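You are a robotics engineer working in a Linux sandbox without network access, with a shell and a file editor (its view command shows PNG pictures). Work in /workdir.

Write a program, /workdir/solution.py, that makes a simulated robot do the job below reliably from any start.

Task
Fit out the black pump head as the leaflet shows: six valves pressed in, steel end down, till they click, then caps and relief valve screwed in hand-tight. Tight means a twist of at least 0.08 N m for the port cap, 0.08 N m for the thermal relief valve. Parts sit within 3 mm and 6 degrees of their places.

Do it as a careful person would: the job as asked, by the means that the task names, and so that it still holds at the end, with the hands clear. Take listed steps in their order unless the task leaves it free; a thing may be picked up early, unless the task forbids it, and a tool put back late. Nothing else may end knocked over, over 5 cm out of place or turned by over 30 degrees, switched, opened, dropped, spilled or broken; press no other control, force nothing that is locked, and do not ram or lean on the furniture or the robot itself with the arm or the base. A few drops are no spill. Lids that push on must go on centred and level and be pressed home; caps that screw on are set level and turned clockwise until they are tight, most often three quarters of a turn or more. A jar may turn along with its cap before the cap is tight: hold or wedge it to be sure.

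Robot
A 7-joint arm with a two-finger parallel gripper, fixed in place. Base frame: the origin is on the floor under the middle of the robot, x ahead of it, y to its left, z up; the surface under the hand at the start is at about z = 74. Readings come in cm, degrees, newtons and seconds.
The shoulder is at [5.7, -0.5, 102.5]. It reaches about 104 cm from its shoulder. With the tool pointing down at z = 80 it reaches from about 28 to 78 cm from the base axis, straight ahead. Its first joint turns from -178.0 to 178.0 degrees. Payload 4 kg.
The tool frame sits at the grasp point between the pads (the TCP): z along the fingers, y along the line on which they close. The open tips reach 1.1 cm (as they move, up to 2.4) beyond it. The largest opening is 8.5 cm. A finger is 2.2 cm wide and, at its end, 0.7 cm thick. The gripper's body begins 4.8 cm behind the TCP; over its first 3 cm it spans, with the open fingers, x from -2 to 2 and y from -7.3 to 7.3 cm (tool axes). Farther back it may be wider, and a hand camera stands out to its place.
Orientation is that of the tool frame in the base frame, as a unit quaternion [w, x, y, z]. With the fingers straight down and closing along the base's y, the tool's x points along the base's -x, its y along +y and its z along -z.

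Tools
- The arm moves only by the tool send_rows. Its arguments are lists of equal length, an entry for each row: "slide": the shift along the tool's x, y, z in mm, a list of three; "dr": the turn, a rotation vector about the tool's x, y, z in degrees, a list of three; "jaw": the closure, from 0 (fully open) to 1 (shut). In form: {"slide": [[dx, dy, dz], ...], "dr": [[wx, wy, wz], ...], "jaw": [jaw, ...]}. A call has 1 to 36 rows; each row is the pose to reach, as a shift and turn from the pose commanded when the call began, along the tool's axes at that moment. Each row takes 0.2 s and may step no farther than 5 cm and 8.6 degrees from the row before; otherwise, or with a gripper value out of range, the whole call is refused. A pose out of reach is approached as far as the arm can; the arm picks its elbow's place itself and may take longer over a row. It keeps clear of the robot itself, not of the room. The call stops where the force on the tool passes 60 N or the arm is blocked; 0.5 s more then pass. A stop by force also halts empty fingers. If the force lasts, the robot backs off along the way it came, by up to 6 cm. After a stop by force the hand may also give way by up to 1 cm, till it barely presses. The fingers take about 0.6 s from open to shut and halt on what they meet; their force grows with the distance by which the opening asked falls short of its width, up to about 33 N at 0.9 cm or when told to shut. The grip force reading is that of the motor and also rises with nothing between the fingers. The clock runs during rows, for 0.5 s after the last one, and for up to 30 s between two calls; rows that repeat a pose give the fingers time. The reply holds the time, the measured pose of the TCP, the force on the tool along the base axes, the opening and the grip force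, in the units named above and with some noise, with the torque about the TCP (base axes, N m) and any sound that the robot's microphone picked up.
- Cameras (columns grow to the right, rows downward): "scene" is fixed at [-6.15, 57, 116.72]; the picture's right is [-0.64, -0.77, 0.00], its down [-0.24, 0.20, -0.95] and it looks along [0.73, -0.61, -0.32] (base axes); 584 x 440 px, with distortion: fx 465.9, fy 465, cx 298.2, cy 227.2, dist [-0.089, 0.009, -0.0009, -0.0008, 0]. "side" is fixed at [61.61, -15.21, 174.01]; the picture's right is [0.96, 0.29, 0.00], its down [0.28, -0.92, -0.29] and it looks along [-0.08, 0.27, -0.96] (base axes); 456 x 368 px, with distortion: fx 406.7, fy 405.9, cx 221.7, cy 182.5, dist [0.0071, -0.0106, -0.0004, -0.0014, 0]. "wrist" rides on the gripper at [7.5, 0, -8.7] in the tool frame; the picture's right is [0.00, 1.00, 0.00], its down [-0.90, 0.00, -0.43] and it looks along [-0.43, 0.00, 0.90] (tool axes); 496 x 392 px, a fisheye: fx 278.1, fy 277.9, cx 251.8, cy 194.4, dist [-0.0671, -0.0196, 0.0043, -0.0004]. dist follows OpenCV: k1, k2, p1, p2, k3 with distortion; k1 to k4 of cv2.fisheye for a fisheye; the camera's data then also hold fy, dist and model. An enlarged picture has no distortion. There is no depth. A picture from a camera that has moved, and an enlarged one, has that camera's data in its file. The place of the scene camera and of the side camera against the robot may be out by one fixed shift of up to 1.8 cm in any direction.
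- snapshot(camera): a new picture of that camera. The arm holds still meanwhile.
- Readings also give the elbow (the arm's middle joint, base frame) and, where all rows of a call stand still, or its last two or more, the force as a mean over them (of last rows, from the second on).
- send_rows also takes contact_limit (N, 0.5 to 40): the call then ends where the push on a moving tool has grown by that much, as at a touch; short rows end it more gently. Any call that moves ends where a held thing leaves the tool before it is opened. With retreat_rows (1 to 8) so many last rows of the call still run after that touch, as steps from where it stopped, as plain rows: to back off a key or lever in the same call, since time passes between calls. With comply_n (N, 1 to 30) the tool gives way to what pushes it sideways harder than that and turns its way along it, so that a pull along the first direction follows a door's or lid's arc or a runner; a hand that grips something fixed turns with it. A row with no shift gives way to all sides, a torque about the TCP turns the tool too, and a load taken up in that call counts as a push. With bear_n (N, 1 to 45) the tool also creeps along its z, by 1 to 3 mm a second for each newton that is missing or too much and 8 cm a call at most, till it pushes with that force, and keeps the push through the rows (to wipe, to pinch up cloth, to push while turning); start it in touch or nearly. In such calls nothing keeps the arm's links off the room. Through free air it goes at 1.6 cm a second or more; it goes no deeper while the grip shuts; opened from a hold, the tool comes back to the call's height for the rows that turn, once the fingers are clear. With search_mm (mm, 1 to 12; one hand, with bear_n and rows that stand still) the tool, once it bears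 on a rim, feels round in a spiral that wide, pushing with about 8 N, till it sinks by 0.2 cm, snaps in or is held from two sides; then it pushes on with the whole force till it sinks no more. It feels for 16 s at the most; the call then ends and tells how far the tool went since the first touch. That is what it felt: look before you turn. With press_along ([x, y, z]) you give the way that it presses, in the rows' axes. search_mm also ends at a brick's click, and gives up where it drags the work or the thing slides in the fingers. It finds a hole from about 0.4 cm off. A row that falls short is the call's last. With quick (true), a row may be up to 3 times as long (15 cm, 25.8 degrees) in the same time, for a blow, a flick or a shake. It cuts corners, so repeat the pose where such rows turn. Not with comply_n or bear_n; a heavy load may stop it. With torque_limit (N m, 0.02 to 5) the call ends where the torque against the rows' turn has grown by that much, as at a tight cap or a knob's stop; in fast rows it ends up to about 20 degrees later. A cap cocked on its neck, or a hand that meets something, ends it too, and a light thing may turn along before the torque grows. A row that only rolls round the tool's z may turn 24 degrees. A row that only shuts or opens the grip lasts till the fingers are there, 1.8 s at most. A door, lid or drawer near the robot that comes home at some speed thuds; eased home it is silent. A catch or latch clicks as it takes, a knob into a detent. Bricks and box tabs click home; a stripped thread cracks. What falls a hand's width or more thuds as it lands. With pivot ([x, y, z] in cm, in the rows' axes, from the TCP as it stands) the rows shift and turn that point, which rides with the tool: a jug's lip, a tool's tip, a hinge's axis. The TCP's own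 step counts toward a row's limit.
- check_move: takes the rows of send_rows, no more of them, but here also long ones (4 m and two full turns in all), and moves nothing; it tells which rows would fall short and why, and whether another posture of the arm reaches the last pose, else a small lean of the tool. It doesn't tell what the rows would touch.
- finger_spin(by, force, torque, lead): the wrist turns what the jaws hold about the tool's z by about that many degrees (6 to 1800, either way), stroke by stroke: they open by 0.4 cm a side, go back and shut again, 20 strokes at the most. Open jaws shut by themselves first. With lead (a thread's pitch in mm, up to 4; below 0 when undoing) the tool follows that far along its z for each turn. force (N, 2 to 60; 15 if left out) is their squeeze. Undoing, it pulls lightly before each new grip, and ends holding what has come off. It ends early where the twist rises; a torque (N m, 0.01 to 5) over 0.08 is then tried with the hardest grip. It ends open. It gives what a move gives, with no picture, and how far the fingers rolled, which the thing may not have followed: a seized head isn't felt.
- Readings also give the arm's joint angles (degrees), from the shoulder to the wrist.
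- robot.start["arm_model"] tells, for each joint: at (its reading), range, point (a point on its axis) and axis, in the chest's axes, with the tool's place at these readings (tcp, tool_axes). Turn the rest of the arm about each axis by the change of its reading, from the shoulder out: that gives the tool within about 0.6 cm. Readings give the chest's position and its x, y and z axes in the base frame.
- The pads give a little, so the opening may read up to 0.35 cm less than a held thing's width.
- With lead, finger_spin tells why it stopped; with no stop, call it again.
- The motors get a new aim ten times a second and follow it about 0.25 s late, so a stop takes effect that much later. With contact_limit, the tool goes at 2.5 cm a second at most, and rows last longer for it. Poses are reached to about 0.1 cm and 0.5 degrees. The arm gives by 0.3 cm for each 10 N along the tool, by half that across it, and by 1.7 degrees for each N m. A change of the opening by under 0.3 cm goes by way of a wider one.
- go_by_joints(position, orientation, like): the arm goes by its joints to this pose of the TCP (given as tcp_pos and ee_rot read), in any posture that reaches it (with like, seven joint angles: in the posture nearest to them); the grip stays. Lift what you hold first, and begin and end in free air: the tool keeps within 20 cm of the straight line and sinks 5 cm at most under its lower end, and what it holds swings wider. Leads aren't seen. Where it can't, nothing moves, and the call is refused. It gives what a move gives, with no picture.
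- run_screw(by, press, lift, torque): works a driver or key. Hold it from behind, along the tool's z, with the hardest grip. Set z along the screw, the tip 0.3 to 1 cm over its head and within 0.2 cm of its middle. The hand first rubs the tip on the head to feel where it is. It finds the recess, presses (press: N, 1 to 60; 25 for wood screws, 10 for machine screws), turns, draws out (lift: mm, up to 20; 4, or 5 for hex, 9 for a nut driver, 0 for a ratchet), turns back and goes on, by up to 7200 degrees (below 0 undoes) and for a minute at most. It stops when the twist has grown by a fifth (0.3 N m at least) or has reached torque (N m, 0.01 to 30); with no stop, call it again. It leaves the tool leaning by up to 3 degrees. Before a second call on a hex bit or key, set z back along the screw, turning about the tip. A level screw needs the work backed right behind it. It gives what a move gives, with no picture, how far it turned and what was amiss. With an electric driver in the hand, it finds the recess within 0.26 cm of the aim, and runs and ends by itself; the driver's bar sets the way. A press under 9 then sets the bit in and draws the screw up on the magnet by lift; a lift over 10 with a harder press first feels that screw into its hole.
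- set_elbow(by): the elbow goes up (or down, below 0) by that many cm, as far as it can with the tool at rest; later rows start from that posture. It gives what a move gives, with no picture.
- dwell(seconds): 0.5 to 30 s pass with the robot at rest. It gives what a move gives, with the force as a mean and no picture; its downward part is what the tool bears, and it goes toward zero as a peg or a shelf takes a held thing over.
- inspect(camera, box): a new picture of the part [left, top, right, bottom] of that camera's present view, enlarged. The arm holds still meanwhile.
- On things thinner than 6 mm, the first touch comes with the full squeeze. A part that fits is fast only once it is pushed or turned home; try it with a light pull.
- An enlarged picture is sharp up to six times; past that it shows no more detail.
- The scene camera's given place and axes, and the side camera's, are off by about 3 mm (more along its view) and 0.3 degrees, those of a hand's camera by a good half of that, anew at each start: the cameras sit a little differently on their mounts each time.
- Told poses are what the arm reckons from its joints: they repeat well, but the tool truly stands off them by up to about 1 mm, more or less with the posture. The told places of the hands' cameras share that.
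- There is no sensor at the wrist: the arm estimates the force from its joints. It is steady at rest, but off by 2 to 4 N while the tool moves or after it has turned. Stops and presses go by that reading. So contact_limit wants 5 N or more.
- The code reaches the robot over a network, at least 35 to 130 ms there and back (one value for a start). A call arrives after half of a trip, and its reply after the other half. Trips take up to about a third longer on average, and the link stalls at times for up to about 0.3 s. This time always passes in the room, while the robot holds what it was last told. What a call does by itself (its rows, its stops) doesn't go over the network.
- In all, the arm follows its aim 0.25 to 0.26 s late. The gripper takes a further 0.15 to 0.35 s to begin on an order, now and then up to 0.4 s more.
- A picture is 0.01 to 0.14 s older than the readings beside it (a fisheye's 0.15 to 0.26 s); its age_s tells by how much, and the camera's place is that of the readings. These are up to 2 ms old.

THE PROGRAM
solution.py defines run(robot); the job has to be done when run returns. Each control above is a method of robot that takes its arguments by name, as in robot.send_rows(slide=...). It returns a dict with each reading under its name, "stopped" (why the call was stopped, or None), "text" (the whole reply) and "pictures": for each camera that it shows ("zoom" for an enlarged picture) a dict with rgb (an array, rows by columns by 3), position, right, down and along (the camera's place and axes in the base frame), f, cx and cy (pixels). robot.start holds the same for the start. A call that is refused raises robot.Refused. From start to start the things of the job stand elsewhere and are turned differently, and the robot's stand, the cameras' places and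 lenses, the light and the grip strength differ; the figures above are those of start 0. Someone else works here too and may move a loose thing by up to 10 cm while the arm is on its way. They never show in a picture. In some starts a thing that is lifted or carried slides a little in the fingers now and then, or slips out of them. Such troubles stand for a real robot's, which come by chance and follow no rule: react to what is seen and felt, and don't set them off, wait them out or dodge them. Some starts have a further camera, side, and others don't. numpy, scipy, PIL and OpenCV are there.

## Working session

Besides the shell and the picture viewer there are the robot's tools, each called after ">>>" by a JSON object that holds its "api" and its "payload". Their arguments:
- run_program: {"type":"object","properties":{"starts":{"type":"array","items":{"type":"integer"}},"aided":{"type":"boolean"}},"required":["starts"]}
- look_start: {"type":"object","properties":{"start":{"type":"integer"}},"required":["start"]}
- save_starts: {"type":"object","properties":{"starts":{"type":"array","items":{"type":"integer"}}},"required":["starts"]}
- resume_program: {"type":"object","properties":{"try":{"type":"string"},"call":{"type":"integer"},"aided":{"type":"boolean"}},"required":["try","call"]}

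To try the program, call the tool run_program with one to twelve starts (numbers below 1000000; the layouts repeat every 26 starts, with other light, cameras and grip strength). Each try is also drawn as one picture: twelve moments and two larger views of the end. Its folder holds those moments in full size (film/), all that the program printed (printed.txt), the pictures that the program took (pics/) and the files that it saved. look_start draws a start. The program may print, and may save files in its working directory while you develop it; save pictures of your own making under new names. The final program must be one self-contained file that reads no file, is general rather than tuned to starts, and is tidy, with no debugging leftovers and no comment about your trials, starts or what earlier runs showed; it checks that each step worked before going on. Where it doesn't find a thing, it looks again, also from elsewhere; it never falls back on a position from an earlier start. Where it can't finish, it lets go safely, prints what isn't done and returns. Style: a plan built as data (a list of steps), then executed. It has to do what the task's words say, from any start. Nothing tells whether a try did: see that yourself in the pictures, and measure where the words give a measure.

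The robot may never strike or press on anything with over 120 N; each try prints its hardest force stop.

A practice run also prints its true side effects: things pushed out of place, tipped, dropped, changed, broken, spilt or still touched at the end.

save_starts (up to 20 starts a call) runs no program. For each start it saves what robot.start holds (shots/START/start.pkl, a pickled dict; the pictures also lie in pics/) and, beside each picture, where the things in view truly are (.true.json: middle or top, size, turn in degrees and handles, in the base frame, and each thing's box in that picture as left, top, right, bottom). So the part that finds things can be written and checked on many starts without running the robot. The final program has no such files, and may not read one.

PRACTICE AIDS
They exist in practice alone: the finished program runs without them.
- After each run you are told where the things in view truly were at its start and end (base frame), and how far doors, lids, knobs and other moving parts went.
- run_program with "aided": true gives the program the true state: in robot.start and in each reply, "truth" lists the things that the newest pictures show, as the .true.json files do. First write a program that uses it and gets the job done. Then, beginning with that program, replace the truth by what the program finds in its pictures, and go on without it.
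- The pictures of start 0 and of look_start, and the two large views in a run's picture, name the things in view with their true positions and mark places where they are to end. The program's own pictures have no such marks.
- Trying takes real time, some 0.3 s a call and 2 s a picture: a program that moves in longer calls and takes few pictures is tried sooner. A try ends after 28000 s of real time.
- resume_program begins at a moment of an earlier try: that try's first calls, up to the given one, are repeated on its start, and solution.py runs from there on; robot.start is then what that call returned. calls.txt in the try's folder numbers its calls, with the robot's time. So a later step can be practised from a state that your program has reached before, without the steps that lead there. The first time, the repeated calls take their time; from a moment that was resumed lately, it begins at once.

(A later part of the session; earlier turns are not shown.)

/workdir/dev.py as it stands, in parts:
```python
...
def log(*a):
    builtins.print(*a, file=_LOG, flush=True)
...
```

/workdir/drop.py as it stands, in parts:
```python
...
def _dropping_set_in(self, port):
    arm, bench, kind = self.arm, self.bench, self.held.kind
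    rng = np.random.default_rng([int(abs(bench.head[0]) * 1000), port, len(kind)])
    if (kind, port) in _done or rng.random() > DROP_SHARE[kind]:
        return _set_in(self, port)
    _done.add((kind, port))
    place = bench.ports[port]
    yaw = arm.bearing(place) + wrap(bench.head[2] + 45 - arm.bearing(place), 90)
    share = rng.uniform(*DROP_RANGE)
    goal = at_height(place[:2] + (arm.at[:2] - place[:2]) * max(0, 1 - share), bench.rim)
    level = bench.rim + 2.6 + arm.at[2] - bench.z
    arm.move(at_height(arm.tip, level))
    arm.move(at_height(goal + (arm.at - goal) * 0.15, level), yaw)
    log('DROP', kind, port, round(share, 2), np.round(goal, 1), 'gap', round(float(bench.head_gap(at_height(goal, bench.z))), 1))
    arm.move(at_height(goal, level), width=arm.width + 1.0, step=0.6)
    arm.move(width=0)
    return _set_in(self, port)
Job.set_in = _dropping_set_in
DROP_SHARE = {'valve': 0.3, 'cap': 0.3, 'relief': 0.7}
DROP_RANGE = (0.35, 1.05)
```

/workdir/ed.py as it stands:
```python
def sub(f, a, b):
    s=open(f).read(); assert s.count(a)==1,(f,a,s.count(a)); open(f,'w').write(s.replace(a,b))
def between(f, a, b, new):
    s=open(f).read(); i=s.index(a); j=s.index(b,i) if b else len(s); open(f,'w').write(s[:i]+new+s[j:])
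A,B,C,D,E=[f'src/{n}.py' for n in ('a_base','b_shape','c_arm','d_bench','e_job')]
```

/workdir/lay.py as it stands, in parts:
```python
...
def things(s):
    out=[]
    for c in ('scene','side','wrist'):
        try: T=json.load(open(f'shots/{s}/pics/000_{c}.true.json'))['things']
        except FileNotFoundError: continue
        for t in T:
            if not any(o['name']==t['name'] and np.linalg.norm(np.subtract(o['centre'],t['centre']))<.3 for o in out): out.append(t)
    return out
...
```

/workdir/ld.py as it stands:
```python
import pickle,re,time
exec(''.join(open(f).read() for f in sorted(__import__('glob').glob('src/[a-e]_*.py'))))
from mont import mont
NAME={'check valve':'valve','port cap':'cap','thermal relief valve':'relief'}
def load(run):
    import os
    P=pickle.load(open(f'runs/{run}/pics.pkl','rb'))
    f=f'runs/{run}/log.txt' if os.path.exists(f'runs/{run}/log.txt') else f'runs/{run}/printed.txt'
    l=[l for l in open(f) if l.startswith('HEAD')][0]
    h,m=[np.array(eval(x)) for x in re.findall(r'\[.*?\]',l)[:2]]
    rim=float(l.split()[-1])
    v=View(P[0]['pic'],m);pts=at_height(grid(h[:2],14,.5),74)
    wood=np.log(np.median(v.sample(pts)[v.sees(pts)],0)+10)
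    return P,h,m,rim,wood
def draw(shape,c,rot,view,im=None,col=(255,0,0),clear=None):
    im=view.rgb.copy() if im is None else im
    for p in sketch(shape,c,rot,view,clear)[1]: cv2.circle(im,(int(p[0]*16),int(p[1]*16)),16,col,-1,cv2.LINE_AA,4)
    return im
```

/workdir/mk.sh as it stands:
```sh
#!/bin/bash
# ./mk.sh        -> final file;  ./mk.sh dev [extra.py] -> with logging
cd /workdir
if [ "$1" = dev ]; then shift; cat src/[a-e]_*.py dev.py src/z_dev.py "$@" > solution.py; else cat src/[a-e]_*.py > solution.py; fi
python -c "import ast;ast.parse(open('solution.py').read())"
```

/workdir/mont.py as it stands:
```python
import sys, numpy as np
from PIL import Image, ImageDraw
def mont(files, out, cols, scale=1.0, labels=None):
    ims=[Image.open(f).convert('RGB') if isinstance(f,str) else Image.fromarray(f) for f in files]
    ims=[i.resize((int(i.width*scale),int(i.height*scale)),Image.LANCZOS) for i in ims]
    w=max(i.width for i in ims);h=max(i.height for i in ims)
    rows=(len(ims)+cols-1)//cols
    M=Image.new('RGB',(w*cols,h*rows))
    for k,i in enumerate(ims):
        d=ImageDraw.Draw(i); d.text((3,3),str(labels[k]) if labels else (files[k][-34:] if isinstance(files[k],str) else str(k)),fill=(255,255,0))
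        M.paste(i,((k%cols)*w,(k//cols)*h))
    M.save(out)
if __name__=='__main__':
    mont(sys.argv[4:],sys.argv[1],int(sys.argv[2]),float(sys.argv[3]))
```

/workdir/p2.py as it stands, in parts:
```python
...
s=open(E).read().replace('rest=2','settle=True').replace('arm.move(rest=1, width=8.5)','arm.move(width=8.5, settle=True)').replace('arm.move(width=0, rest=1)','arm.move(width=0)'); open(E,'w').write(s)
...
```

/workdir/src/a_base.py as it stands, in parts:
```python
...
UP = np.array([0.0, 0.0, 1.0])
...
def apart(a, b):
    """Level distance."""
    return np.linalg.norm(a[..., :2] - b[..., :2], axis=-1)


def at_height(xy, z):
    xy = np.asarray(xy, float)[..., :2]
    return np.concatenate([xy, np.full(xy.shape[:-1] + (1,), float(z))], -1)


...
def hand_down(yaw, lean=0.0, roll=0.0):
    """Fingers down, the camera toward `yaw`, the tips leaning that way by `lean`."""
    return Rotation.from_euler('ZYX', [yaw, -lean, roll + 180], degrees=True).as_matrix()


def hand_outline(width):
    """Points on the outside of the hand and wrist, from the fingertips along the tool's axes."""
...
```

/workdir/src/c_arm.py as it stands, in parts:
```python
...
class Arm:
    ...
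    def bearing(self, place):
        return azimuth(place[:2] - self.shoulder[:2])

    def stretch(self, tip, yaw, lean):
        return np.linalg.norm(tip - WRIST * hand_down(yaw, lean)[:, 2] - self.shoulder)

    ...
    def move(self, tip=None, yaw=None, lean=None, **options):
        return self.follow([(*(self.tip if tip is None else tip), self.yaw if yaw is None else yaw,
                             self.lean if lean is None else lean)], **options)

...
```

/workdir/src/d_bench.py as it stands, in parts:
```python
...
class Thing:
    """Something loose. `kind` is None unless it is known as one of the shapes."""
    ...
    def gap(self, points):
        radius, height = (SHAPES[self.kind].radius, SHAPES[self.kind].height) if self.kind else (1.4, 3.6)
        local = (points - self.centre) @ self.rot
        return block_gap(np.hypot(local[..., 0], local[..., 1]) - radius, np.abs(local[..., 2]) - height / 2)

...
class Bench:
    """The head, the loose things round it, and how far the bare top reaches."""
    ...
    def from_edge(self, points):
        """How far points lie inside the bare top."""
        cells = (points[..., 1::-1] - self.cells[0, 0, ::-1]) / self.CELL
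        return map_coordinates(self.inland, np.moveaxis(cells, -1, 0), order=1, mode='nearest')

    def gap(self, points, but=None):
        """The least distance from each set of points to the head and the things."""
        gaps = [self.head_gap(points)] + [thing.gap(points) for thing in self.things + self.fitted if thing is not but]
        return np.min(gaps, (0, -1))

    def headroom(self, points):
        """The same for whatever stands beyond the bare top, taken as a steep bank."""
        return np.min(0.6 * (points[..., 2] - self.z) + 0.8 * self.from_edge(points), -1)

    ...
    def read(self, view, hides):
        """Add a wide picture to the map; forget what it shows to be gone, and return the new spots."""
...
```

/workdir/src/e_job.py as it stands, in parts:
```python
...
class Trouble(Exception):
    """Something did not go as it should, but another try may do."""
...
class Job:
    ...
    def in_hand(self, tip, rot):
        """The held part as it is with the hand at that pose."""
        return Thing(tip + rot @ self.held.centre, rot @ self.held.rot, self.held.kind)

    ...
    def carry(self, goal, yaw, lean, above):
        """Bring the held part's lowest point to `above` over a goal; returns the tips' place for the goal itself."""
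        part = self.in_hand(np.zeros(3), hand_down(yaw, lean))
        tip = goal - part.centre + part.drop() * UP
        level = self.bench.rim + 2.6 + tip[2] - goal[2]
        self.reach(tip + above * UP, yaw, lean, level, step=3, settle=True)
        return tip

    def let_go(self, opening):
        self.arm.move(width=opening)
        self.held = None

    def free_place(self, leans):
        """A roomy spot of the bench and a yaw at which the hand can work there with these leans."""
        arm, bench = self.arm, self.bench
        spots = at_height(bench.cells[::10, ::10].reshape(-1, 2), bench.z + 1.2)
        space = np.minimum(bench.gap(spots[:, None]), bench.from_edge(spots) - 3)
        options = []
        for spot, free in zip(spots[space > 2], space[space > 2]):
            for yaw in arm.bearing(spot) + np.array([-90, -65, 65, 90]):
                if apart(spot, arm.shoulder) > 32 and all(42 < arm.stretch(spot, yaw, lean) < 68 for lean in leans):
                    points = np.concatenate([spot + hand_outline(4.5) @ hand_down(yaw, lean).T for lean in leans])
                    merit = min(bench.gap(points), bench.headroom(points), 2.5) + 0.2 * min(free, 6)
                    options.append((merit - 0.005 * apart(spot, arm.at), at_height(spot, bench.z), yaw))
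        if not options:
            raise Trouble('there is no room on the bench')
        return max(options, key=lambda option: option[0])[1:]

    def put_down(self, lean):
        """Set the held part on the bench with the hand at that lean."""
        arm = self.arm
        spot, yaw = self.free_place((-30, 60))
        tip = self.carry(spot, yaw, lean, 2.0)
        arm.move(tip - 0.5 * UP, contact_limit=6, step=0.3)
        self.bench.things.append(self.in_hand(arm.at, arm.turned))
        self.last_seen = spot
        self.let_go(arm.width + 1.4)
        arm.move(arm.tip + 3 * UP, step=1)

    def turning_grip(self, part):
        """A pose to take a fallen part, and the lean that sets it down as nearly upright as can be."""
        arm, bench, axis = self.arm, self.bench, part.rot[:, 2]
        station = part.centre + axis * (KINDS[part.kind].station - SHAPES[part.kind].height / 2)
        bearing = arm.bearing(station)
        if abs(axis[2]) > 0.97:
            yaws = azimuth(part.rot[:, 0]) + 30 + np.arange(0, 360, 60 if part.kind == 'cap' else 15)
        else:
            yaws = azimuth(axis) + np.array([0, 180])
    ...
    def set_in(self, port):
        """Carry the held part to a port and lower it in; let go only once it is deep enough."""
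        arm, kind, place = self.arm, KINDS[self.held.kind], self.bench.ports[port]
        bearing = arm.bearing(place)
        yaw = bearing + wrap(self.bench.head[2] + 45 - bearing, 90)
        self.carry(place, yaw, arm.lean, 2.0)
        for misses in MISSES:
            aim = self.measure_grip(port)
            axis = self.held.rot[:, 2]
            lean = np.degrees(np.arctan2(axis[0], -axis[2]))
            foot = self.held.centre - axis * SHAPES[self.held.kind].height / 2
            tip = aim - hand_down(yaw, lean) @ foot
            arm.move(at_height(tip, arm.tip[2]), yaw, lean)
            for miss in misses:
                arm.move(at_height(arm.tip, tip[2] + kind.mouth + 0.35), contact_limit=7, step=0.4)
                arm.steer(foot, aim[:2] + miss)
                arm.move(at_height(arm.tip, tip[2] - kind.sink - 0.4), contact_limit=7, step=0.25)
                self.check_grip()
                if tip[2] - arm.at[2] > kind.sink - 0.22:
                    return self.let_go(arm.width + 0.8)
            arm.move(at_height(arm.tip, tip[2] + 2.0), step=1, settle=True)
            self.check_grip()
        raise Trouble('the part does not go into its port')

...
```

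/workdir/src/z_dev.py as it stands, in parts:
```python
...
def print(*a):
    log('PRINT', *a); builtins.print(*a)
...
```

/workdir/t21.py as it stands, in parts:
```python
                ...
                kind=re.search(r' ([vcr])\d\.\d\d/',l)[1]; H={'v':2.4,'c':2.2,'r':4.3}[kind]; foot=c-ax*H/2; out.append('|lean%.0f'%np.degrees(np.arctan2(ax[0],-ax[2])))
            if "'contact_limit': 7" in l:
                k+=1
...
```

```bash
cd /workdir && python - <<'E'
exec(open('/workdir/ed.py').read())
sub(E,"tip[2] - kind.sink - 0.4), contact_limit=7, step=0.25)","tip[2] - kind.sink - 0.4), contact_limit=10, step=0.25)")
between(E,"    def free_place(","    def turning_grip(",'''    def free_place(self, leans):
        """A roomy spot of the bench, well inside its edges, and a yaw at which the hand can lean so there."""
        arm, bench = self.arm, self.bench
        spots = at_height(bench.cells[::10, ::10].reshape(-1, 2), bench.z + 1.2)
        gaps, inland = bench.gap(spots[:, None]), bench.from_edge(spots)
        merits = 0.2 * np.minimum(gaps, 5) + 0.08 * np.minimum(inland, 15) - 0.03 * apart(spots, bench.head)
        usable = (gaps > 2) & (inland > 5) & (apart(spots, arm.shoulder) > 32)
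        options = []
        for spot, merit in zip(spots[usable], merits[usable]):
            for yaw in arm.bearing(spot) + np.array([-90, -65, 65, 90]):
                if all(42 < arm.stretch(spot, yaw, lean) < 68 for lean in leans):
                    points = np.concatenate([spot + hand_outline(4.5) @ hand_down(yaw, lean).T for lean in leans])
                    room = min(bench.gap(points), bench.headroom(points), 2.5)
                    options.append((merit + room - 0.01 * apart(spot, arm.at), at_height(spot, bench.z), yaw))
        if not options:
            raise Trouble('there is no room on the bench')
        return max(options, key=lambda option: option[0])[1:]

    def put_down(self, lean):
        """Set the held part on the bench with the hand at that lean, leaving room to turn it if it is not upright."""
        arm = self.arm
        upright = self.in_hand(arm.at, hand_down(arm.yaw, lean)).rot[2, 2] > 0.95
        spot, yaw = self.free_place((lean, 0) if upright else (-30, 60))
        tip = self.carry(spot, yaw, lean, 2.0)
        arm.move(tip - 0.5 * UP, contact_limit=6, step=0.3)
        self.bench.things.append(self.in_hand(arm.at, arm.turned))
        self.last_seen = spot
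        self.let_go(arm.width + 1.4)
        arm.move(arm.tip + 3 * UP, step=1)

''')
sub('drop.py',"    level = bench.rim + 2.6","    if rng.random() < 0.55: goal = at_height(place[:2] + rng.normal(0, 0.7, 2), bench.rim); share = 9\n    level = bench.rim + 2.6")
sub('drop.py',"goal + (arm.at - goal) * 0.15","goal + (arm.at - goal) * (0.15 if share < 9 else 0.0)")
sub('drop.py',"(0.35, 1.05)","(0.25, 0.8)")
sub('drop.py',"{'valve': 0.3, 'cap': 0.3, 'relief': 0.7}","{'valve': 0.45, 'cap': 0.35, 'relief': 0.9}")
sub('t21.py','''if "'contact_limit': 7" in l:''','''if "'contact_limit': 7" in l or "'contact_limit': 10" in l:''')
E
cat > t22.py <<'E'
exec(open('ld.py').read())
class R:
    start=pickle.load(open('shots/13/start.pkl','rb'))
for run in ['014_start60','014_start63','014_start52','014_start55']:
    P,h,m,rim,_=load(run); mp=pickle.load(open(f'runs/{run}/maps.pkl','rb'))[0]
    j=Job(R); b=j.bench=Bench(h,rim); b.inland=mp[1].astype(float); j.arm.at=b.ports[0]
    l=[l for l in open(f'runs/{run}/log.txt') if l.startswith('< survey')][0]
    b.things=[Thing(np.array([*eval(x),75.2]),kind=None if k=='None' else k) for k,x in re.findall(r'(\w+)(\[.*?\])',l)]
    for leans in ((10,0),(60,0),(-30,0),(-30,60)):
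        t=time.time(); s,y=j.free_place(leans); print(run,leans,s.round(1),round(y-j.arm.bearing(s)),'head',apart(s,h).round(),'inland',b.from_edge(s[None]).round(),'gap',b.gap(s[None]+1.2*UP).round(1),round(time.time()-t,1))
E
python t22.py && ./mk.sh dev drop.py
```

```text
014_start60 (10, 0) [ 47.9 -39.9  74. ] 65 head 17.0 inland [25.] gap 5.4 1.2
014_start60 (60, 0) [ 45.9 -41.9  74. ] 90 head 20.0 inland [23.] gap 6.7 1.0
014_start60 (-30, 0) [ 45.9 -41.9  74. ] -90 head 20.0 inland [23.] gap 6.7 0.9
014_start60 (-30, 60) [ 43.9 -45.9  74. ] 90 head 24.0 inland [21.] gap 9.0 0.8
014_start63 (10, 0) [54.6 17.8 74. ] 65 head 15.0 inland [18.] gap 5.9 1.2
014_start63 (60, 0) [50.6 17.8 74. ] 65 head 16.0 inland [16.] gap 5.1 1.1
014_start63 (-30, 0) [52.6 17.8 74. ] -90 head 15.0 inland [17.] gap 5.2 1.0
014_start63 (-30, 60) [44.6 19.8 74. ] 90 head 18.0 inland [13.] gap 6.2 0.9
014_start52 (10, 0) [70.2 -3.8 74.1] -65 head 20.0 inland [24.] gap 5.8 1.1
014_start52 (60, 0) [72.2 -3.8 74.1] 65 head 21.0 inland [25.] gap 4.9 0.8
014_start52 (-30, 0) [68.2 -5.8 74.1] -90 head 21.0 inland [21.] gap 5.5 0.8
014_start52 (-30, 60) [64.2 -9.8 74.1] 90 head 24.0 inland [15.] gap 7.7 0.6
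014_start55 (10, 0) [ 57.9 -35.1  74.1] -65 head 16.0 inland [19.] gap 6.8 1.4
014_start55 (60, 0) [ 41.9 -37.1  74.1] 90 head 22.0 inland [19.] gap 5.9 1.1
014_start55 (-30, 0) [ 59.9 -35.1  74.1] -90 head 17.0 inland [17.] gap 5.7 1.1
014_start55 (-30, 60) [ 41.9 -47.1  74.1] 90 head 30.0 inland [19.] gap 5.6 0.9
```

>>> {"api": "run_program", "payload": {"starts": [53,54,56,57,58,59], "aided": true}}

```text
start 53: the program ran to its end; ended at 2104 s after 982 calls; force stops 0; side effects: none; picture: runs/015_start53/film.png
truly, at the start (base frame, cm): check valve middle [75.1, 34.2, 75.2], turned -138.0 degrees; check valve middle [39.0, 26.7, 75.2], turned -15.0 degrees; check valve middle [42.7, 20.2, 75.2], turned 80.0 degrees; check valve middle [65.1, 41.9, 75.2], turned 0.0 degrees; check valve middle [47.6, 32.6, 75.2], turned 89.0 degrees; check valve middle [62.8, 45.9, 75.2], turned -146.0 degrees; port cap middle [58.5, 4.1, 75.1], turned 55.0 degrees; port cap middle [46.9, 23.3, 75.1], turned 113.0 degrees; port cap middle [57.7, 48.0, 75.1], turned -51.0 degrees; port cap middle [61.7, 13.7, 75.1], turned 104.0 degrees; port cap middle [73.5, 13.4, 75.1], turned 141.0 degrees; port cap middle [54.6, 11.5, 75.1], turned -84.0 degrees; thermal relief valve middle [49.9, 38.4, 76.1], turned 79.0 degrees
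truly, at the end (base frame, cm): check valve middle [63.9, 29.9, 79.5], turned -159.0 degrees; check valve middle [60.3, 26.4, 79.5], turned -11.0 degrees; check valve middle [57.1, 29.6, 79.5], turned 48.0 degrees; check valve middle [63.6, 23.1, 79.5], turned 100.0 degrees; check valve middle [60.6, 33.2, 79.5], turned 51.0 degrees; check valve middle [67.1, 26.7, 79.5], turned 175.0 degrees; port cap middle [63.6, 23.1, 80.1], turned 30.0 degrees; port cap middle [63.9, 29.9, 80.1], turned 90.0 degrees; port cap middle [60.3, 26.4, 80.1], turned -89.0 degrees; port cap middle [60.6, 33.2, 80.1], turned 90.0 degrees; port cap middle [57.1, 29.6, 80.1], turned 150.0 degrees; port cap middle [67.1, 26.7, 80.1], turned 76.0 degrees; thermal relief valve middle [66.8, 32.9, 81.1], turned -25.0 degrees; valve leaflet middle [88.6, 51.3, 87.3], turned -33.0 degrees; ceramic plunger middle [85.5, 12.4, 75.5], turned 140.0 degrees; plunger nut middle [90.0, 16.3, 74.6], turned 140.0 degrees
valve at port 1: the part slipped out of the fingers; trying again
valve at port 1: the fallen part is out of reach; trying again
valve at port 1: the fallen part is out of reach; trying again
valve at port 1: the fallen part is out of reach; trying again
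valve at port 1: the fallen part is out of reach; trying again
valve at port 1: the fingers met something on the way down; trying again
valve at port 1: the part is not where it was; trying again
valve at port 5: the part slipped out of the fingers; trying again
port cap at port 3: the part slipped out of the fingers; trying again
thermal relief valve at port 7: the part slipped out of the fingers; trying again
thermal relief valve at port 7: the part slipped out of the fingers; trying again
thermal relief valve at port 7: the part slipped out of the fingers; trying again
All parts are fitted.

start 54: the program ran to its end; ended at 2444 s after 1156 calls; force stops 0; side effects: none; picture: runs/015_start54/film.png
truly, at the start (base frame, cm): check valve middle [30.7, 40.9, 75.2], turned 61.0 degrees; check valve middle [36.6, 52.4, 75.2], turned 119.0 degrees; check valve middle [56.9, 29.8, 75.2], turned 78.0 degrees; check valve middle [29.6, 32.4, 75.2], turned -129.0 degrees; check valve middle [46.6, 62.2, 75.2], turned -161.0 degrees; check valve middle [42.0, 50.7, 75.2], turned 155.0 degrees; port cap middle [43.7, 19.2, 75.1], turned 11.0 degrees; port cap middle [58.9, 56.3, 75.1], turned 169.0 degrees; port cap middle [58.5, 22.1, 75.1], turned -57.0 degrees; port cap middle [45.9, 54.1, 75.1], turned -150.0 degrees; port cap middle [53.4, 49.9, 75.1], turned -74.0 degrees; port cap middle [67.6, 36.5, 75.1], turned -23.0 degrees; thermal relief valve middle [52.0, 19.3, 76.1], turned -54.0 degrees; valve leaflet middle [24.6, 62.2, 87.3], turned 50.0 degrees
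truly, at the end (base frame, cm): check valve middle [47.6, 42.4, 79.5], turned 165.0 degrees; check valve middle [47.9, 35.6, 79.5], turned -49.0 degrees; check valve middle [41.1, 35.9, 79.5], turned 84.0 degrees; check valve middle [44.6, 32.3, 79.5], turned 135.0 degrees; check valve middle [51.1, 38.8, 79.5], turned 141.0 degrees; check valve middle [44.3, 39.1, 79.5], turned 103.0 degrees; port cap middle [47.6, 42.4, 80.1], turned 60.0 degrees; port cap middle [51.1, 38.8, 80.1], turned -90.0 degrees; port cap middle [44.6, 32.3, 80.1], turned 151.0 degrees; port cap middle [44.3, 39.1, 80.1], turned 60.0 degrees; port cap middle [41.1, 35.9, 80.1], turned -60.0 degrees; port cap middle [47.9, 35.6, 80.1], turned -30.0 degrees; thermal relief valve middle [41.4, 42.1, 81.1], turned -55.0 degrees; valve leaflet middle [22.3, 64.3, 87.3], turned 44.0 degrees; ceramic plunger middle [61.9, 60.8, 75.5], turned -130.0 degrees; plunger nut middle [57.9, 65.3, 74.6], turned -130.0 degrees
truly, parts that move: light switch rocker turns from -7 (shut) to 7 (open) degrees: 7 at the start, 7 to 7 on the way, 7 at the end
valve at port 1: the part slipped out of the fingers; trying again
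valve at port 2: the part slipped out of the fingers; trying again
valve at port 3: the part slipped out of the fingers; trying again
valve at port 3: the part slipped out of the fingers; trying again
valve at port 4: the part slipped out of the fingers; trying again
valve at port 5: the part slipped out of the fingers; trying again
port cap at port 2: the part slipped out of the fingers; trying again
port cap at port 3: the part slipped out of the fingers; trying again
port cap at port 3: the part slipped out of the fingers; trying again
port cap at port 4: the part slipped out of the fingers; trying again
port cap at port 4: the fingers met something on the way down; trying again
port cap at port 4: the fingers met something on the way down; trying again
port cap at port 6: the part slipped out of the fingers; trying again
thermal relief valve at port 7: the part slipped out of the fingers; trying again
All parts are fitted.

start 56: the program ran to its end; ended at 1052 s after 721 calls; force stops 0; side effects: none; picture: runs/015_start56/film.png
truly, at the start (base frame, cm): check valve middle [47.8, 14.6, 75.2], turned -85.0 degrees; check valve middle [75.2, 33.0, 75.2], turned -45.0 degrees; check valve middle [61.3, 40.5, 75.2], turned 80.0 degrees; check valve middle [52.0, 35.9, 75.2], turned 133.0 degrees; check valve middle [72.3, 29.1, 75.2], turned -29.0 degrees; check valve middle [78.9, 28.4, 75.2], turned 29.0 degrees; port cap middle [52.5, 2.1, 75.1], turned -12.0 degrees; port cap middle [71.8, 10.7, 75.1], turned 18.0 degrees; port cap middle [46.7, 19.6, 75.1], turned 136.0 degrees; port cap middle [55.2, 9.8, 75.1], turned 5.0 degrees; port cap middle [46.6, 31.2, 75.1], turned -103.0 degrees; port cap middle [73.5, 20.3, 75.1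], turned 43.0 degrees; thermal relief valve middle [68.2, 37.3, 76.1], turned 116.0 degrees
truly, at the end (base frame, cm): check valve middle [60.3, 26.4, 79.5], turned -125.0 degrees; check valve middle [65.1, 27.7, 75.7], turned 147.0 degrees; check valve middle [63.6, 23.1, 79.5], turned 44.0 degrees; check valve middle [53.5, 26.1, 79.5], turned -45.0 degrees; check valve middle [57.1, 29.6, 79.5], turned -52.0 degrees; check valve middle [78.9, 28.4, 75.2], turned 29.0 degrees; port cap middle [52.5, 2.1, 75.1], turned -12.0 degrees; port cap middle [71.8, 10.7, 75.1], turned 18.0 degrees; port cap middle [46.7, 19.6, 75.1], turned 136.0 degrees; port cap middle [55.2, 9.8, 75.1], turned 5.0 degrees; port cap middle [46.6, 31.2, 75.1], turned -103.0 degrees; port cap middle [73.5, 20.3, 75.1], turned 43.0 degrees; thermal relief valve middle [68.2, 37.3, 76.1], turned 116.0 degrees; valve leaflet middle [83.9, 46.0, 87.3], turned -53.0 degrees; ceramic plunger middle [82.0, 8.8, 75.5], turned 140.0 degrees; oil seal middle [77.5, 3.8, 74.4], turned 140.0 degrees
valve at port 1: the part slipped out of the fingers; trying again
valve at port 5: the part slipped out of the fingers; trying again
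valve at port 5: the fingers shut on nothing; trying again
valve at port 5: the fingers shut on nothing; trying again
valve at port 5: the fingers shut on nothing; trying again
valve at port 5: the fingers shut on nothing; trying again
valve at port 5: the fingers shut on nothing; trying again
valve at port 5: the fingers shut on nothing; trying again
valve at port 5: the fingers shut on nothing; trying again
valve at port 5: the fingers shut on nothing; trying again
valve at port 5: the fingers shut on nothing; trying again
valve at port 5: the fingers shut on nothing; trying again
valve at port 5: the fingers shut on nothing; trying again
valve at port 5: the fingers shut on nothing; trying again
valve at port 5: the fingers shut on nothing; trying again
Stopped: the valve could not be fitted.
Not done: valve 5, valve 6, port cap 1, port cap 2, port cap 3, port cap 4, port cap 5, port cap 6, thermal relief valve 7

start 57: the program ran to its end; ended at 978 s after 673 calls; force stops 0; side effects: none; picture: runs/015_start57/film.png
truly, at the start (base frame, cm): check valve middle [62.2, 11.7, 75.2], turned 59.0 degrees; check valve middle [51.5, 10.8, 75.2], turned 143.0 degrees; check valve middle [75.6, 35.5, 75.2], turned 145.0 degrees; check valve middle [43.6, 35.8, 75.2], turned 179.0 degrees; check valve middle [50.3, 18.4, 75.2], turned -24.0 degrees; check valve middle [41.6, 28.2, 75.2], turned 21.0 degrees; port cap middle [53.9, 6.0, 75.1], turned -154.0 degrees; port cap middle [74.4, 16.8, 75.1], turned 179.0 degrees; port cap middle [33.2, 27.1, 75.1], turned 115.0 degrees; port cap middle [84.4, 21.3, 75.1], turned 101.0 degrees; port cap middle [70.1, 36.8, 75.1], turned 133.0 degrees; port cap middle [66.5, 1.3, 75.1], turned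 -41.0 degrees; thermal relief valve middle [69.5, 30.9, 76.1], turned -46.0 degrees
truly, at the end (base frame, cm): check valve middle [60.3, 26.4, 79.5], turned 76.0 degrees; check valve middle [65.5, 27.3, 76.0], turned -69.0 degrees; check valve middle [75.6, 35.5, 75.2], turned 145.0 degrees; check valve middle [43.6, 35.8, 75.2], turned 179.0 degrees; check valve middle [57.1, 29.6, 79.5], turned 106.0 degrees; check valve middle [41.6, 28.2, 75.2], turned 21.0 degrees; port cap middle [53.9, 6.0, 75.1], turned -154.0 degrees; port cap middle [74.4, 16.8, 75.1], turned 179.0 degrees; port cap middle [33.2, 27.1, 75.1], turned 115.0 degrees; port cap middle [84.4, 21.3, 75.1], turned 101.0 degrees; port cap middle [70.1, 36.8, 75.1], turned 133.0 degrees; port cap middle [66.5, 1.3, 75.1], turned -41.0 degrees; thermal relief valve middle [69.5, 30.9, 76.1], turned -46.0 degrees; valve leaflet middle [87.3, 43.6, 87.3], turned -49.0 degrees; ceramic plunger middle [82.0, 8.8, 75.5], turned 140.0 degrees; oil seal middle [77.5, 3.8, 74.4], turned 140.0 degrees
valve at port 1: the part slipped out of the fingers; trying again
valve at port 3: the part slipped out of the fingers; trying again
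valve at port 3: the fingers met something on the way down; trying again
valve at port 3: the fingers shut on nothing; trying again
valve at port 3: the fingers shut on nothing; trying again
valve at port 3: the fingers shut on nothing; trying again
valve at port 3: the fingers shut on nothing; trying again
valve at port 3: the fingers shut on nothing; trying again
valve at port 3: the fingers shut on nothing; trying again
valve at port 3: the fingers shut on nothing; trying again
valve at port 3: the fingers shut on nothing; trying again
valve at port 3: the fingers shut on nothing; trying again
valve at port 3: the fingers shut on nothing; trying again
valve at port 3: the fingers shut on nothing; trying again
valve at port 3: the fingers shut on nothing; trying again
Stopped: the valve could not be fitted.
Not done: valve 3, valve 4, valve 5, valve 6, port cap 1, port cap 2, port cap 3, port cap 4, port cap 5, port cap 6, thermal relief valve 7

start 58: the program ran to its end; ended at 1812 s after 788 calls; force stops 0; side effects: none; picture: runs/015_start58/film.png
truly, at the start (base frame, cm): check valve middle [43.6, 3.4, 75.2], turned 99.0 degrees; check valve middle [69.4, 24.5, 75.2], turned 120.0 degrees; check valve middle [80.3, 16.7, 75.2], turned -53.0 degrees; check valve middle [47.5, 9.1, 75.2], turned -158.0 degrees; check valve middle [55.1, -2.4, 75.2], turned -128.0 degrees; check valve middle [59.5, 32.6, 75.2], turned 175.0 degrees; port cap middle [78.0, 3.9, 75.1], turned 7.0 degrees; port cap middle [56.4, -13.2, 75.1], turned -105.0 degrees; port cap middle [82.6, 11.3, 75.1], turned -48.0 degrees; port cap middle [74.9, 8.6, 75.1], turned -45.0 degrees; port cap middle [52.2, 12.1, 75.1], turned 144.0 degrees; port cap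 middle [77.8, -13.2, 75.1], turned -87.0 degrees; thermal relief valve middle [46.4, 17.0, 76.1], turned 42.0 degrees
truly, at the end (base frame, cm): check valve middle [63.6, 9.0, 79.5], turned 95.0 degrees; check valve middle [60.6, 19.0, 79.5], turned 156.0 degrees; check valve middle [57.1, 15.5, 79.5], turned 81.0 degrees; check valve middle [63.9, 15.8, 79.5], turned -170.0 degrees; check valve middle [67.1, 12.5, 79.5], turned -125.0 degrees; check valve middle [60.3, 12.2, 79.5], turned 141.0 degrees; port cap middle [67.1, 12.5, 80.0], turned -37.0 degrees; port cap middle [60.3, 12.2, 80.1], turned -89.0 degrees; port cap middle [57.1, 15.5, 80.1], turned -30.0 degrees; port cap middle [63.9, 15.8, 80.1], turned -29.0 degrees; port cap middle [60.6, 19.0, 80.1], turned 151.0 degrees; port cap middle [63.6, 9.0, 80.1], turned -90.0 degrees; thermal relief valve middle [66.8, 18.7, 81.1], turned -120.0 degrees; valve leaflet middle [83.7, 37.0, 87.3], turned -44.0 degrees; ceramic plunger middle [85.5, -1.8, 75.5], turned 140.0 degrees; plunger nut middle [90.0, 2.2, 74.6], turned 140.0 degrees
truly, parts that move: light switch rocker turns from -7 (shut) to 7 (open) degrees: 7 at the start, 7 to 7 on the way, 7 at the end
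valve at port 1: the part slipped out of the fingers; trying again
valve at port 4: the part slipped out of the fingers; trying again
valve at port 5: the part slipped out of the fingers; trying again
port cap at port 1: the part slipped out of the fingers; trying again
port cap at port 3: the part slipped out of the fingers; trying again
port cap at port 5: the part slipped out of the fingers; trying again
thermal relief valve at port 7: the part slipped out of the fingers; trying again
All parts are fitted.

start 59: the program ran to its end; ended at 1514 s after 625 calls; force stops 0; side effects: none; picture: runs/015_start59/film.png
truly, at the start (base frame, cm): check valve middle [36.5, -33.2, 75.2], turned 137.0 degrees; check valve middle [57.9, -11.3, 75.2], turned 36.0 degrees; check valve middle [51.3, -9.0, 75.2], turned -84.0 degrees; check valve middle [70.7, -8.9, 75.2], turned 146.0 degrees; check valve middle [59.3, -6.7, 75.2], turned -139.0 degrees; check valve middle [66.2, -3.1, 75.2], turned -21.0 degrees; port cap middle [68.7, -35.4, 75.1], turned 91.0 degrees; port cap middle [54.4, -40.0, 75.1], turned 106.0 degrees; port cap middle [61.8, -44.9, 75.1], turned 16.0 degrees; port cap middle [42.7, -31.7, 75.1], turned -168.0 degrees; port cap middle [41.8, -19.3, 75.1], turned 38.0 degrees; port cap middle [68.2, -45.7, 75.1], turned 46.0 degrees; thermal relief valve middle [45.6, -13.2, 76.1], turned 42.0 degrees; valve leaflet middle [87.9, -27.5, 87.3], turned -83.0 degrees
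truly, at the end (base frame, cm): check valve middle [51.3, -19.4, 79.5], turned 142.0 degrees; check valve middle [56.3, -19.4, 79.5], turned -6.0 degrees; check valve middle [56.3, -24.0, 79.5], turned -118.0 degrees; check valve middle [51.3, -24.0, 79.5], turned 109.0 degrees; check valve middle [56.3, -28.6, 79.5], turned -176.0 degrees; port cap middle [51.3, -19.4, 80.1], turned 105.0 degrees; port cap middle [56.3, -24.0, 80.1], turned 105.0 degrees; port cap middle [51.3, -24.0, 80.1], turned -14.0 degrees; port cap middle [56.3, -28.6, 80.1], turned 45.0 degrees; port cap middle [56.3, -19.4, 80.1], turned 45.0 degrees; port cap middle [51.3, -28.6, 80.1], turned 45.0 degrees; thermal relief valve middle [60.5, -24.0, 81.1], turned 49.0 degrees; valve leaflet middle [88.3, -27.6, 87.3], turned -82.0 degrees; ceramic plunger middle [59.2, -51.7, 75.5], turned 95.0 degrees; plunger nut middle [65.2, -52.1, 74.6], turned 95.0 degrees; oil seal middle [52.5, -52.1, 74.4], turned 95.0 degrees
truly, parts that move: light switch rocker turns from -7 (shut) to 7 (open) degrees: 7 at the start, 7 to 7 on the way, 7 at the end
valve at port 4: the part slipped out of the fingers; trying again
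valve at port 6: the part slipped out of the fingers; trying again
port cap at port 2: the part slipped out of the fingers; trying again
port cap at port 6: the part slipped out of the fingers; trying again
thermal relief valve at port 7: the part slipped out of the fingers; trying again
All parts are fitted.
```

```bash
cd /workdir && cat > t23.py <<'E'
import pickle,sys,glob,numpy as np
for f in sorted(sum([glob.glob(f'runs/{r}_start*/pics.pkl') for r in sys.argv[1:]],[])):
    P=pickle.load(open(f,'rb')); C=pickle.load(open(f.replace('pics','calls'),'rb')); last=None
    for p in P:
        for t in p['truth'] or []:
            if 'leaflet' in t['name'] and t['name'].startswith('valve'):
                c=np.array(t['centre'])
                if last is not None and np.linalg.norm(c-last[0])>0.12:
                    print(f[5:16],'moved',last[0],'->',c,'between calls',last[1],p['n'],last[2],p['tag'])
                last=(c,p['n'],p['tag'])
E
python t23.py 012 014 015
```

```text
012_start43 moved [ 91.5 -25.2  87.3] -> [ 92.  -25.3  87.3] between calls 627 629 valve 2/examine valve 2/examine
015_start53 moved [88.4 51.1 87.3] -> [88.6 51.3 87.3] between calls 315 335 valve 0/examine valve 0/survey
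015_start54 moved [24.6 62.2 87.3] -> [24.4 62.4 87.3] between calls 586 597 cap 1/examine cap 1/examine
015_start54 moved [24.3 62.4 87.3] -> [24.2 62.5 87.3] between calls 802 813 cap 3/examine cap 3/survey
015_start54 moved [24.2 62.5 87.3] -> [24.  62.7 87.3] between calls 917 933 cap 3/examine cap 3/measure_grip
015_start54 moved [24.  62.7 87.3] -> [22.3 64.3 87.3] between calls 993 1015 cap 5/survey cap 5/examine
015_start59 moved [ 87.9 -27.5  87.3] -> [ 88.3 -27.6  87.3] between calls 283 285 cap 0/examine cap 0/examine
```

```bash
cd /workdir && show(){ python - "$@" <<'E'
import sys,re
run,a,b=sys.argv[1],int(sys.argv[2]),int(sys.argv[3]); on=False; prev=''
for l in open(f'/workdir/runs/{run}/log.txt'):
    m=re.match(r'  #(\d+)',l)
    if m: on=a<=int(m[1])<=b
    if on or (l.startswith('> examine') and False): print(re.sub(r"; the commanded.*?(\[|$)",r' \1',l.rstrip().replace('send_rows',''))[:190])
E
}; show 015_start54 990 1016; echo; show 015_start59 279 287; grep HEAD runs/015_start54/log.txt | cut -c1-80
```

```text
  #994  t=1987.3 p=[35.74, 16.45, 99.38] F=[-1.4, 0.9, 0.8] w=8.52 g=0.2 q=[36, 1, 8, 117, 0, 52, 0]
  #996  t=1989.7 p=[54.05, 21.12, 99.35] F=[-1.5, 0.5, 1.1] w=8.52 g=0.1 q=[32, 25, 12, 86, -6, 60, 5]
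  #998  t=1992.1 p=[60.19, 38.32, 99.34] F=[-1.3, 0.5, 0.2] w=8.52 g=0.1 q=[38, 45, 8, 50, -6, 76, 3]
< survey None seal[67.0, 56.1] seal[71.1, 60.2] plunger[62.0, 60.6] None[58.0, 64.4] plunger[66.0, 64.7] None[61.8, 68.4] None[55.0, 69.2] None[53.2, 69.4] None[46.2, 71.2] None[55.8, 74.4] 
< locate <cap [58.82, 48.86, 75.11] tilt 180 az 4 x 144>
> examine (<cap [58.82, 48.86, 75.11] tilt 180 az 4 x 144>)
  #1000  t=1995.2 p=[58.26, 49.06, 86.71] F=[-0.2, 0.5, 0.2] w=8.52 g=0.1 q=[54, 66, 24, 30, -10, 82, -71]
  #1002  t=1998.3 p=[58.68, 48.71, 86.74] F=[-0.6, 0.6, 1.3] w=8.52 g=0.1 q=[45, 66, 9, 29, -8, 82, 2]
  #1004  t=2001.3 p=[58.99, 48.29, 86.65] F=[-4.3, 0.4, 1.3] w=8.52 g=0.0 q=[35, 66, -9, 30, -4, 81, 75]
< recognise <cap [58.8, 48.87, 75.1] tilt 180 az 111 x 143> [58.82, 48.86, 75.21] T:port cap [58.7, 49.0, 75.1] tilt 180 yaw 85.0 c0.82/0.84 v0.49/0.23 c0.48/0.84 s0.41/0.50 r0.38/0.44 r0.36
< locate <cap [58.8, 48.87, 75.1] tilt 180 az 111 x 143>
> turn_over (<cap [58.8, 48.87, 75.1] tilt 180 az 111 x 143>)
< turning_grip ([58.56, 49.43, 75.11],113.12,60,-30.34)
  #1006  t=2007.0 p=[59.35, 47.48, 79.81] F=[-6.0, -0.7, 1.9] w=4.41 g=0.1 q=[10, 81, -33, 44, -29, 67, 109]
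> grip (<cap [58.8, 48.87, 75.1] tilt 180 az 111 x 143>,[58.56, 49.43, 75.11],113.12,60)
  #1007  t=2007.8 p=[59.08, 47.44, 79.74] F=[-7.1, -0.3, 1.0] w=4.41 g=0.1 q=[10, 81, -33, 44, -29, 67, 109]
  #1008 {'contact_limit': 8} t=2009.7 p=[59.16, 47.45, 76.26] F=[1.5, -0.6, 0.8] w=4.41 g=0.0 q=[10, 84, -33, 42, -29, 66, 111]
  #1009  t=2010.9 p=[59.15, 47.46, 76.31] F=[1.2, 0.5, -0.2] w=2.67 g=33.7 q=[10, 84, -33, 43, -29, 66, 112]
> put_down (-30.34)
< free_place ([26.17, 41.21, 74.01],128.94)
> carry ([26.17, 41.21, 74.01],128.94,-30.34,2.00)
  #1010  t=2016.8 p=[25.31, 42.06, 79.14] F=[5.2, 0.3, 5.3] w=2.67 g=33.9 q=[83, 51, 7, 84, 18, 65, 40]
< carry [26.02, 41.12, 74.93]
  #1011 {'contact_limit': 6} t=2018.4 p=[25.36, 42.06, 78.33] F=[-0.4, 0.2, -0.9] w=2.67 g=33.6 q=[83, 52, 6, 86, 18, 63, 40] stopped in row 5: CONTACT 
  #1012  t=2019.6 p=[25.36, 42.08, 78.46] F=[-0.4, 0.0, -0.4] w=4.11 g=0.1 q=[83, 51, 6, 86, 18, 63, 40]
  #1013  t=2020.8 p=[25.35, 42.06, 81.4] F=[0.5, -0.2, -1.8] w=4.11 g=0.0 q=[82, 48, 6, 85, 19, 66, 41]
< put_down None T:port cap [26.8, 41.6, 75.3] tilt 90 yaw -45.0
< locate <cap [26.22, 41.27, 76.85] tilt 93 az -51 x -145>
> examine (<cap [26.22, 41.27, 76.85] tilt 93 az -51 x -145>)
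  #1014  t=2022.9 p=[26.29, 41.3, 86.88] F=[-1.7, -0.8, -1.8] w=8.52 g=0.2 q=[59, 32, -7, 98, 5, 50, 66]
  #1016  t=2026.0 p=[26.28, 41.3, 86.83] F=[2.1, -2.3, -1.8] w=8.52 g=0.1 q=[71, 32, 12, 99, -8, 50, 8]

  #280  t=357.4 p=[76.26, -37.19, 86.35] F=[-1.6, 2.8, 0.6] w=8.51 g=0.0 q=[-41, 82, -19, 2, -15, 86, 74]  ['out of reach, approached as far as the arm can: row 10 (row 10: joint 4 at its en
  #282  t=360.5 p=[80.29, -37.9, 86.55] F=[0.8, 0.3, -1.0] w=8.51 g=0.1 q=[-25, 67, 9, 32, -10, 56, 4]
  #284  t=363.4 p=[80.86, -37.01, 86.31] F=[0.2, 0.5, 0.1] w=8.51 g=0.0 q=[-15, 82, 36, 2, -4, 78, -62]  ['out of reach, approached as far as the arm can: row 8 (row 8: joint 4 at its end (1
< recognise None [81.26, -38.41, 75.23] T:port cap [68.7, -35.4, 75.1] tilt 0 yaw 91.0 c0.36/0.32 v0.35/0.44 c0.35/0.34 p0.33/0.50 c0.33/0.34 v0.32/0.24
> examine (<None [65.46, -51.21, 75.23] tilt 0 az 0 x 0>)
  #286  t=368.2 p=[67.36, -48.23, 86.24] F=[1.4, 1.5, -0.8] w=8.51 g=0.1 q=[-23, 83, 46, 2, -7, 90, -81]  ['out of reach, approached as far as the arm can: row 6 (row 6: joint 4 at its end (
HEAD [46.16792556006933, 37.2116804957619, 44.9471299964586] [0.0611182825666180
```

```bash
cd /workdir && python - <<'E'
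exec(open('ld.py').read())
ims=[]
for run in ['015_start54','015_start59']:
    P,h,m,rim,_=load(run); mp=pickle.load(open(f'runs/{run}/maps.pkl','rb'))[-1]; b=Bench(h,rim)
    im=np.dstack([mp[0]*120+(mp[1]>0)*100]*3).astype(np.uint8)
    l=[l for l in open(f'runs/{run}/log.txt') if l.startswith('< survey')][-1]
    px=lambda p:tuple(int(v) for v in (np.array(p[:2])-b.cells[0,0])/b.CELL)
    for k,x in re.findall(r'(\w+)(\[.*?\])',l): cv2.circle(im,px(eval(x)),5,(255,0,0) if k=='None' else (0,160,0),-1)
    for l in open(f'runs/{run}/log.txt'):
        if l.startswith('> examine'): cv2.circle(im,px(eval(re.search(r'\[.*?\]',l)[0])),8,(0,0,255),1)
    t=[t for p in P[:40] for t in p['truth'] or [] if t['name']=='valve leaflet'][0]; print(t)
    cv2.drawMarker(im,px(t['centre']),(255,0,255)); cv2.drawMarker(im,px(h),(0,255,255)); ims.append(im[::-1].copy())
mont(ims,'v/a.png',2,1.3)
E
```

```text
{'name': 'valve leaflet', 'centre': [24.6, 62.2, 87.3], 'size': [42.0, 19.3, 26.5], 'yaw': 50.0, 'tilt': 0, 'foot_top_z': [74.0, 100.5]}
{'name': 'valve leaflet', 'centre': [87.9, -27.5, 87.3], 'size': [42.0, 19.3, 26.5], 'yaw': -83.0, 'tilt': 0, 'foot_top_z': [74.0, 100.5]}
```

View /workdir/v/a.png

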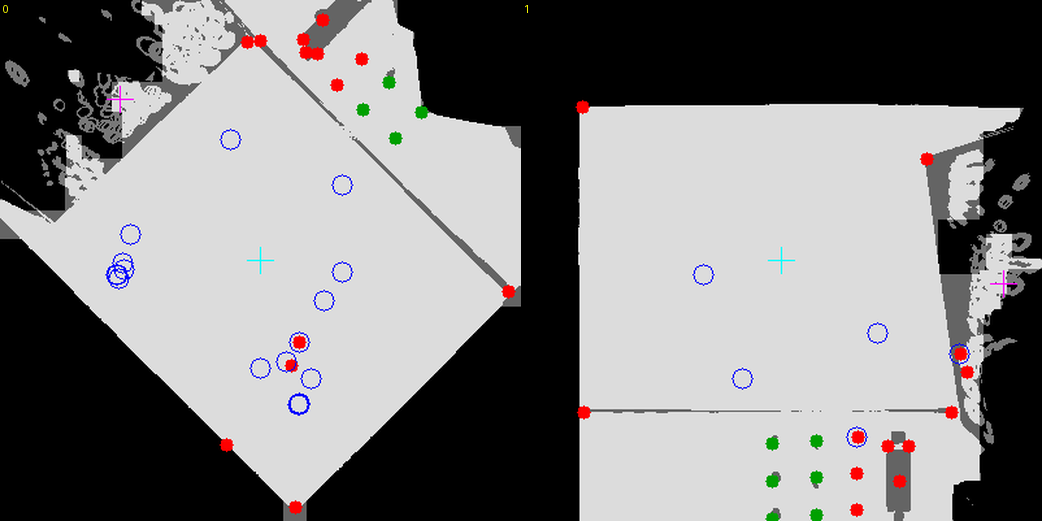

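```bash
cd /workdir && cat > t24.py <<'E'
exec(open('ld.py').read())
import glob,os
D={}
ims=[]
for run in sorted(os.path.basename(r) for a in ('012','013','015') for r in glob.glob(f'runs/{a}_start*')):
    if run[:3]=='013' and int(run[-2:]) in (53,54,56,57,58,59): continue
    P,h,m,rim,_=load(run)
    t=[t for p in P for t in p['truth'] or [] if t['name']=='valve leaflet'][0]
    S=[p for p in P if p['tag'].endswith('survey') and p['pic'].get('model')=='fisheye'][:12]
    D[run]=dict(h=h,m=m,rim=rim,leaf=t,S=[{k:p[k] for k in('pic','tcp','rot')} for p in S])
pickle.dump(D,open('surveys.pkl','wb'))
for run in ['015_start54','015_start59','012_start43','012_start39']:
    d=D[run]; p=min(d['S'][:6],key=lambda p:apart(np.array(p['tcp']),np.array(d['leaf']['centre']))); ims.append(p['pic']['rgb'])
mont(ims,'v/a.png',2)
print(len(D))
E
python t24.py
```

```text
24
```

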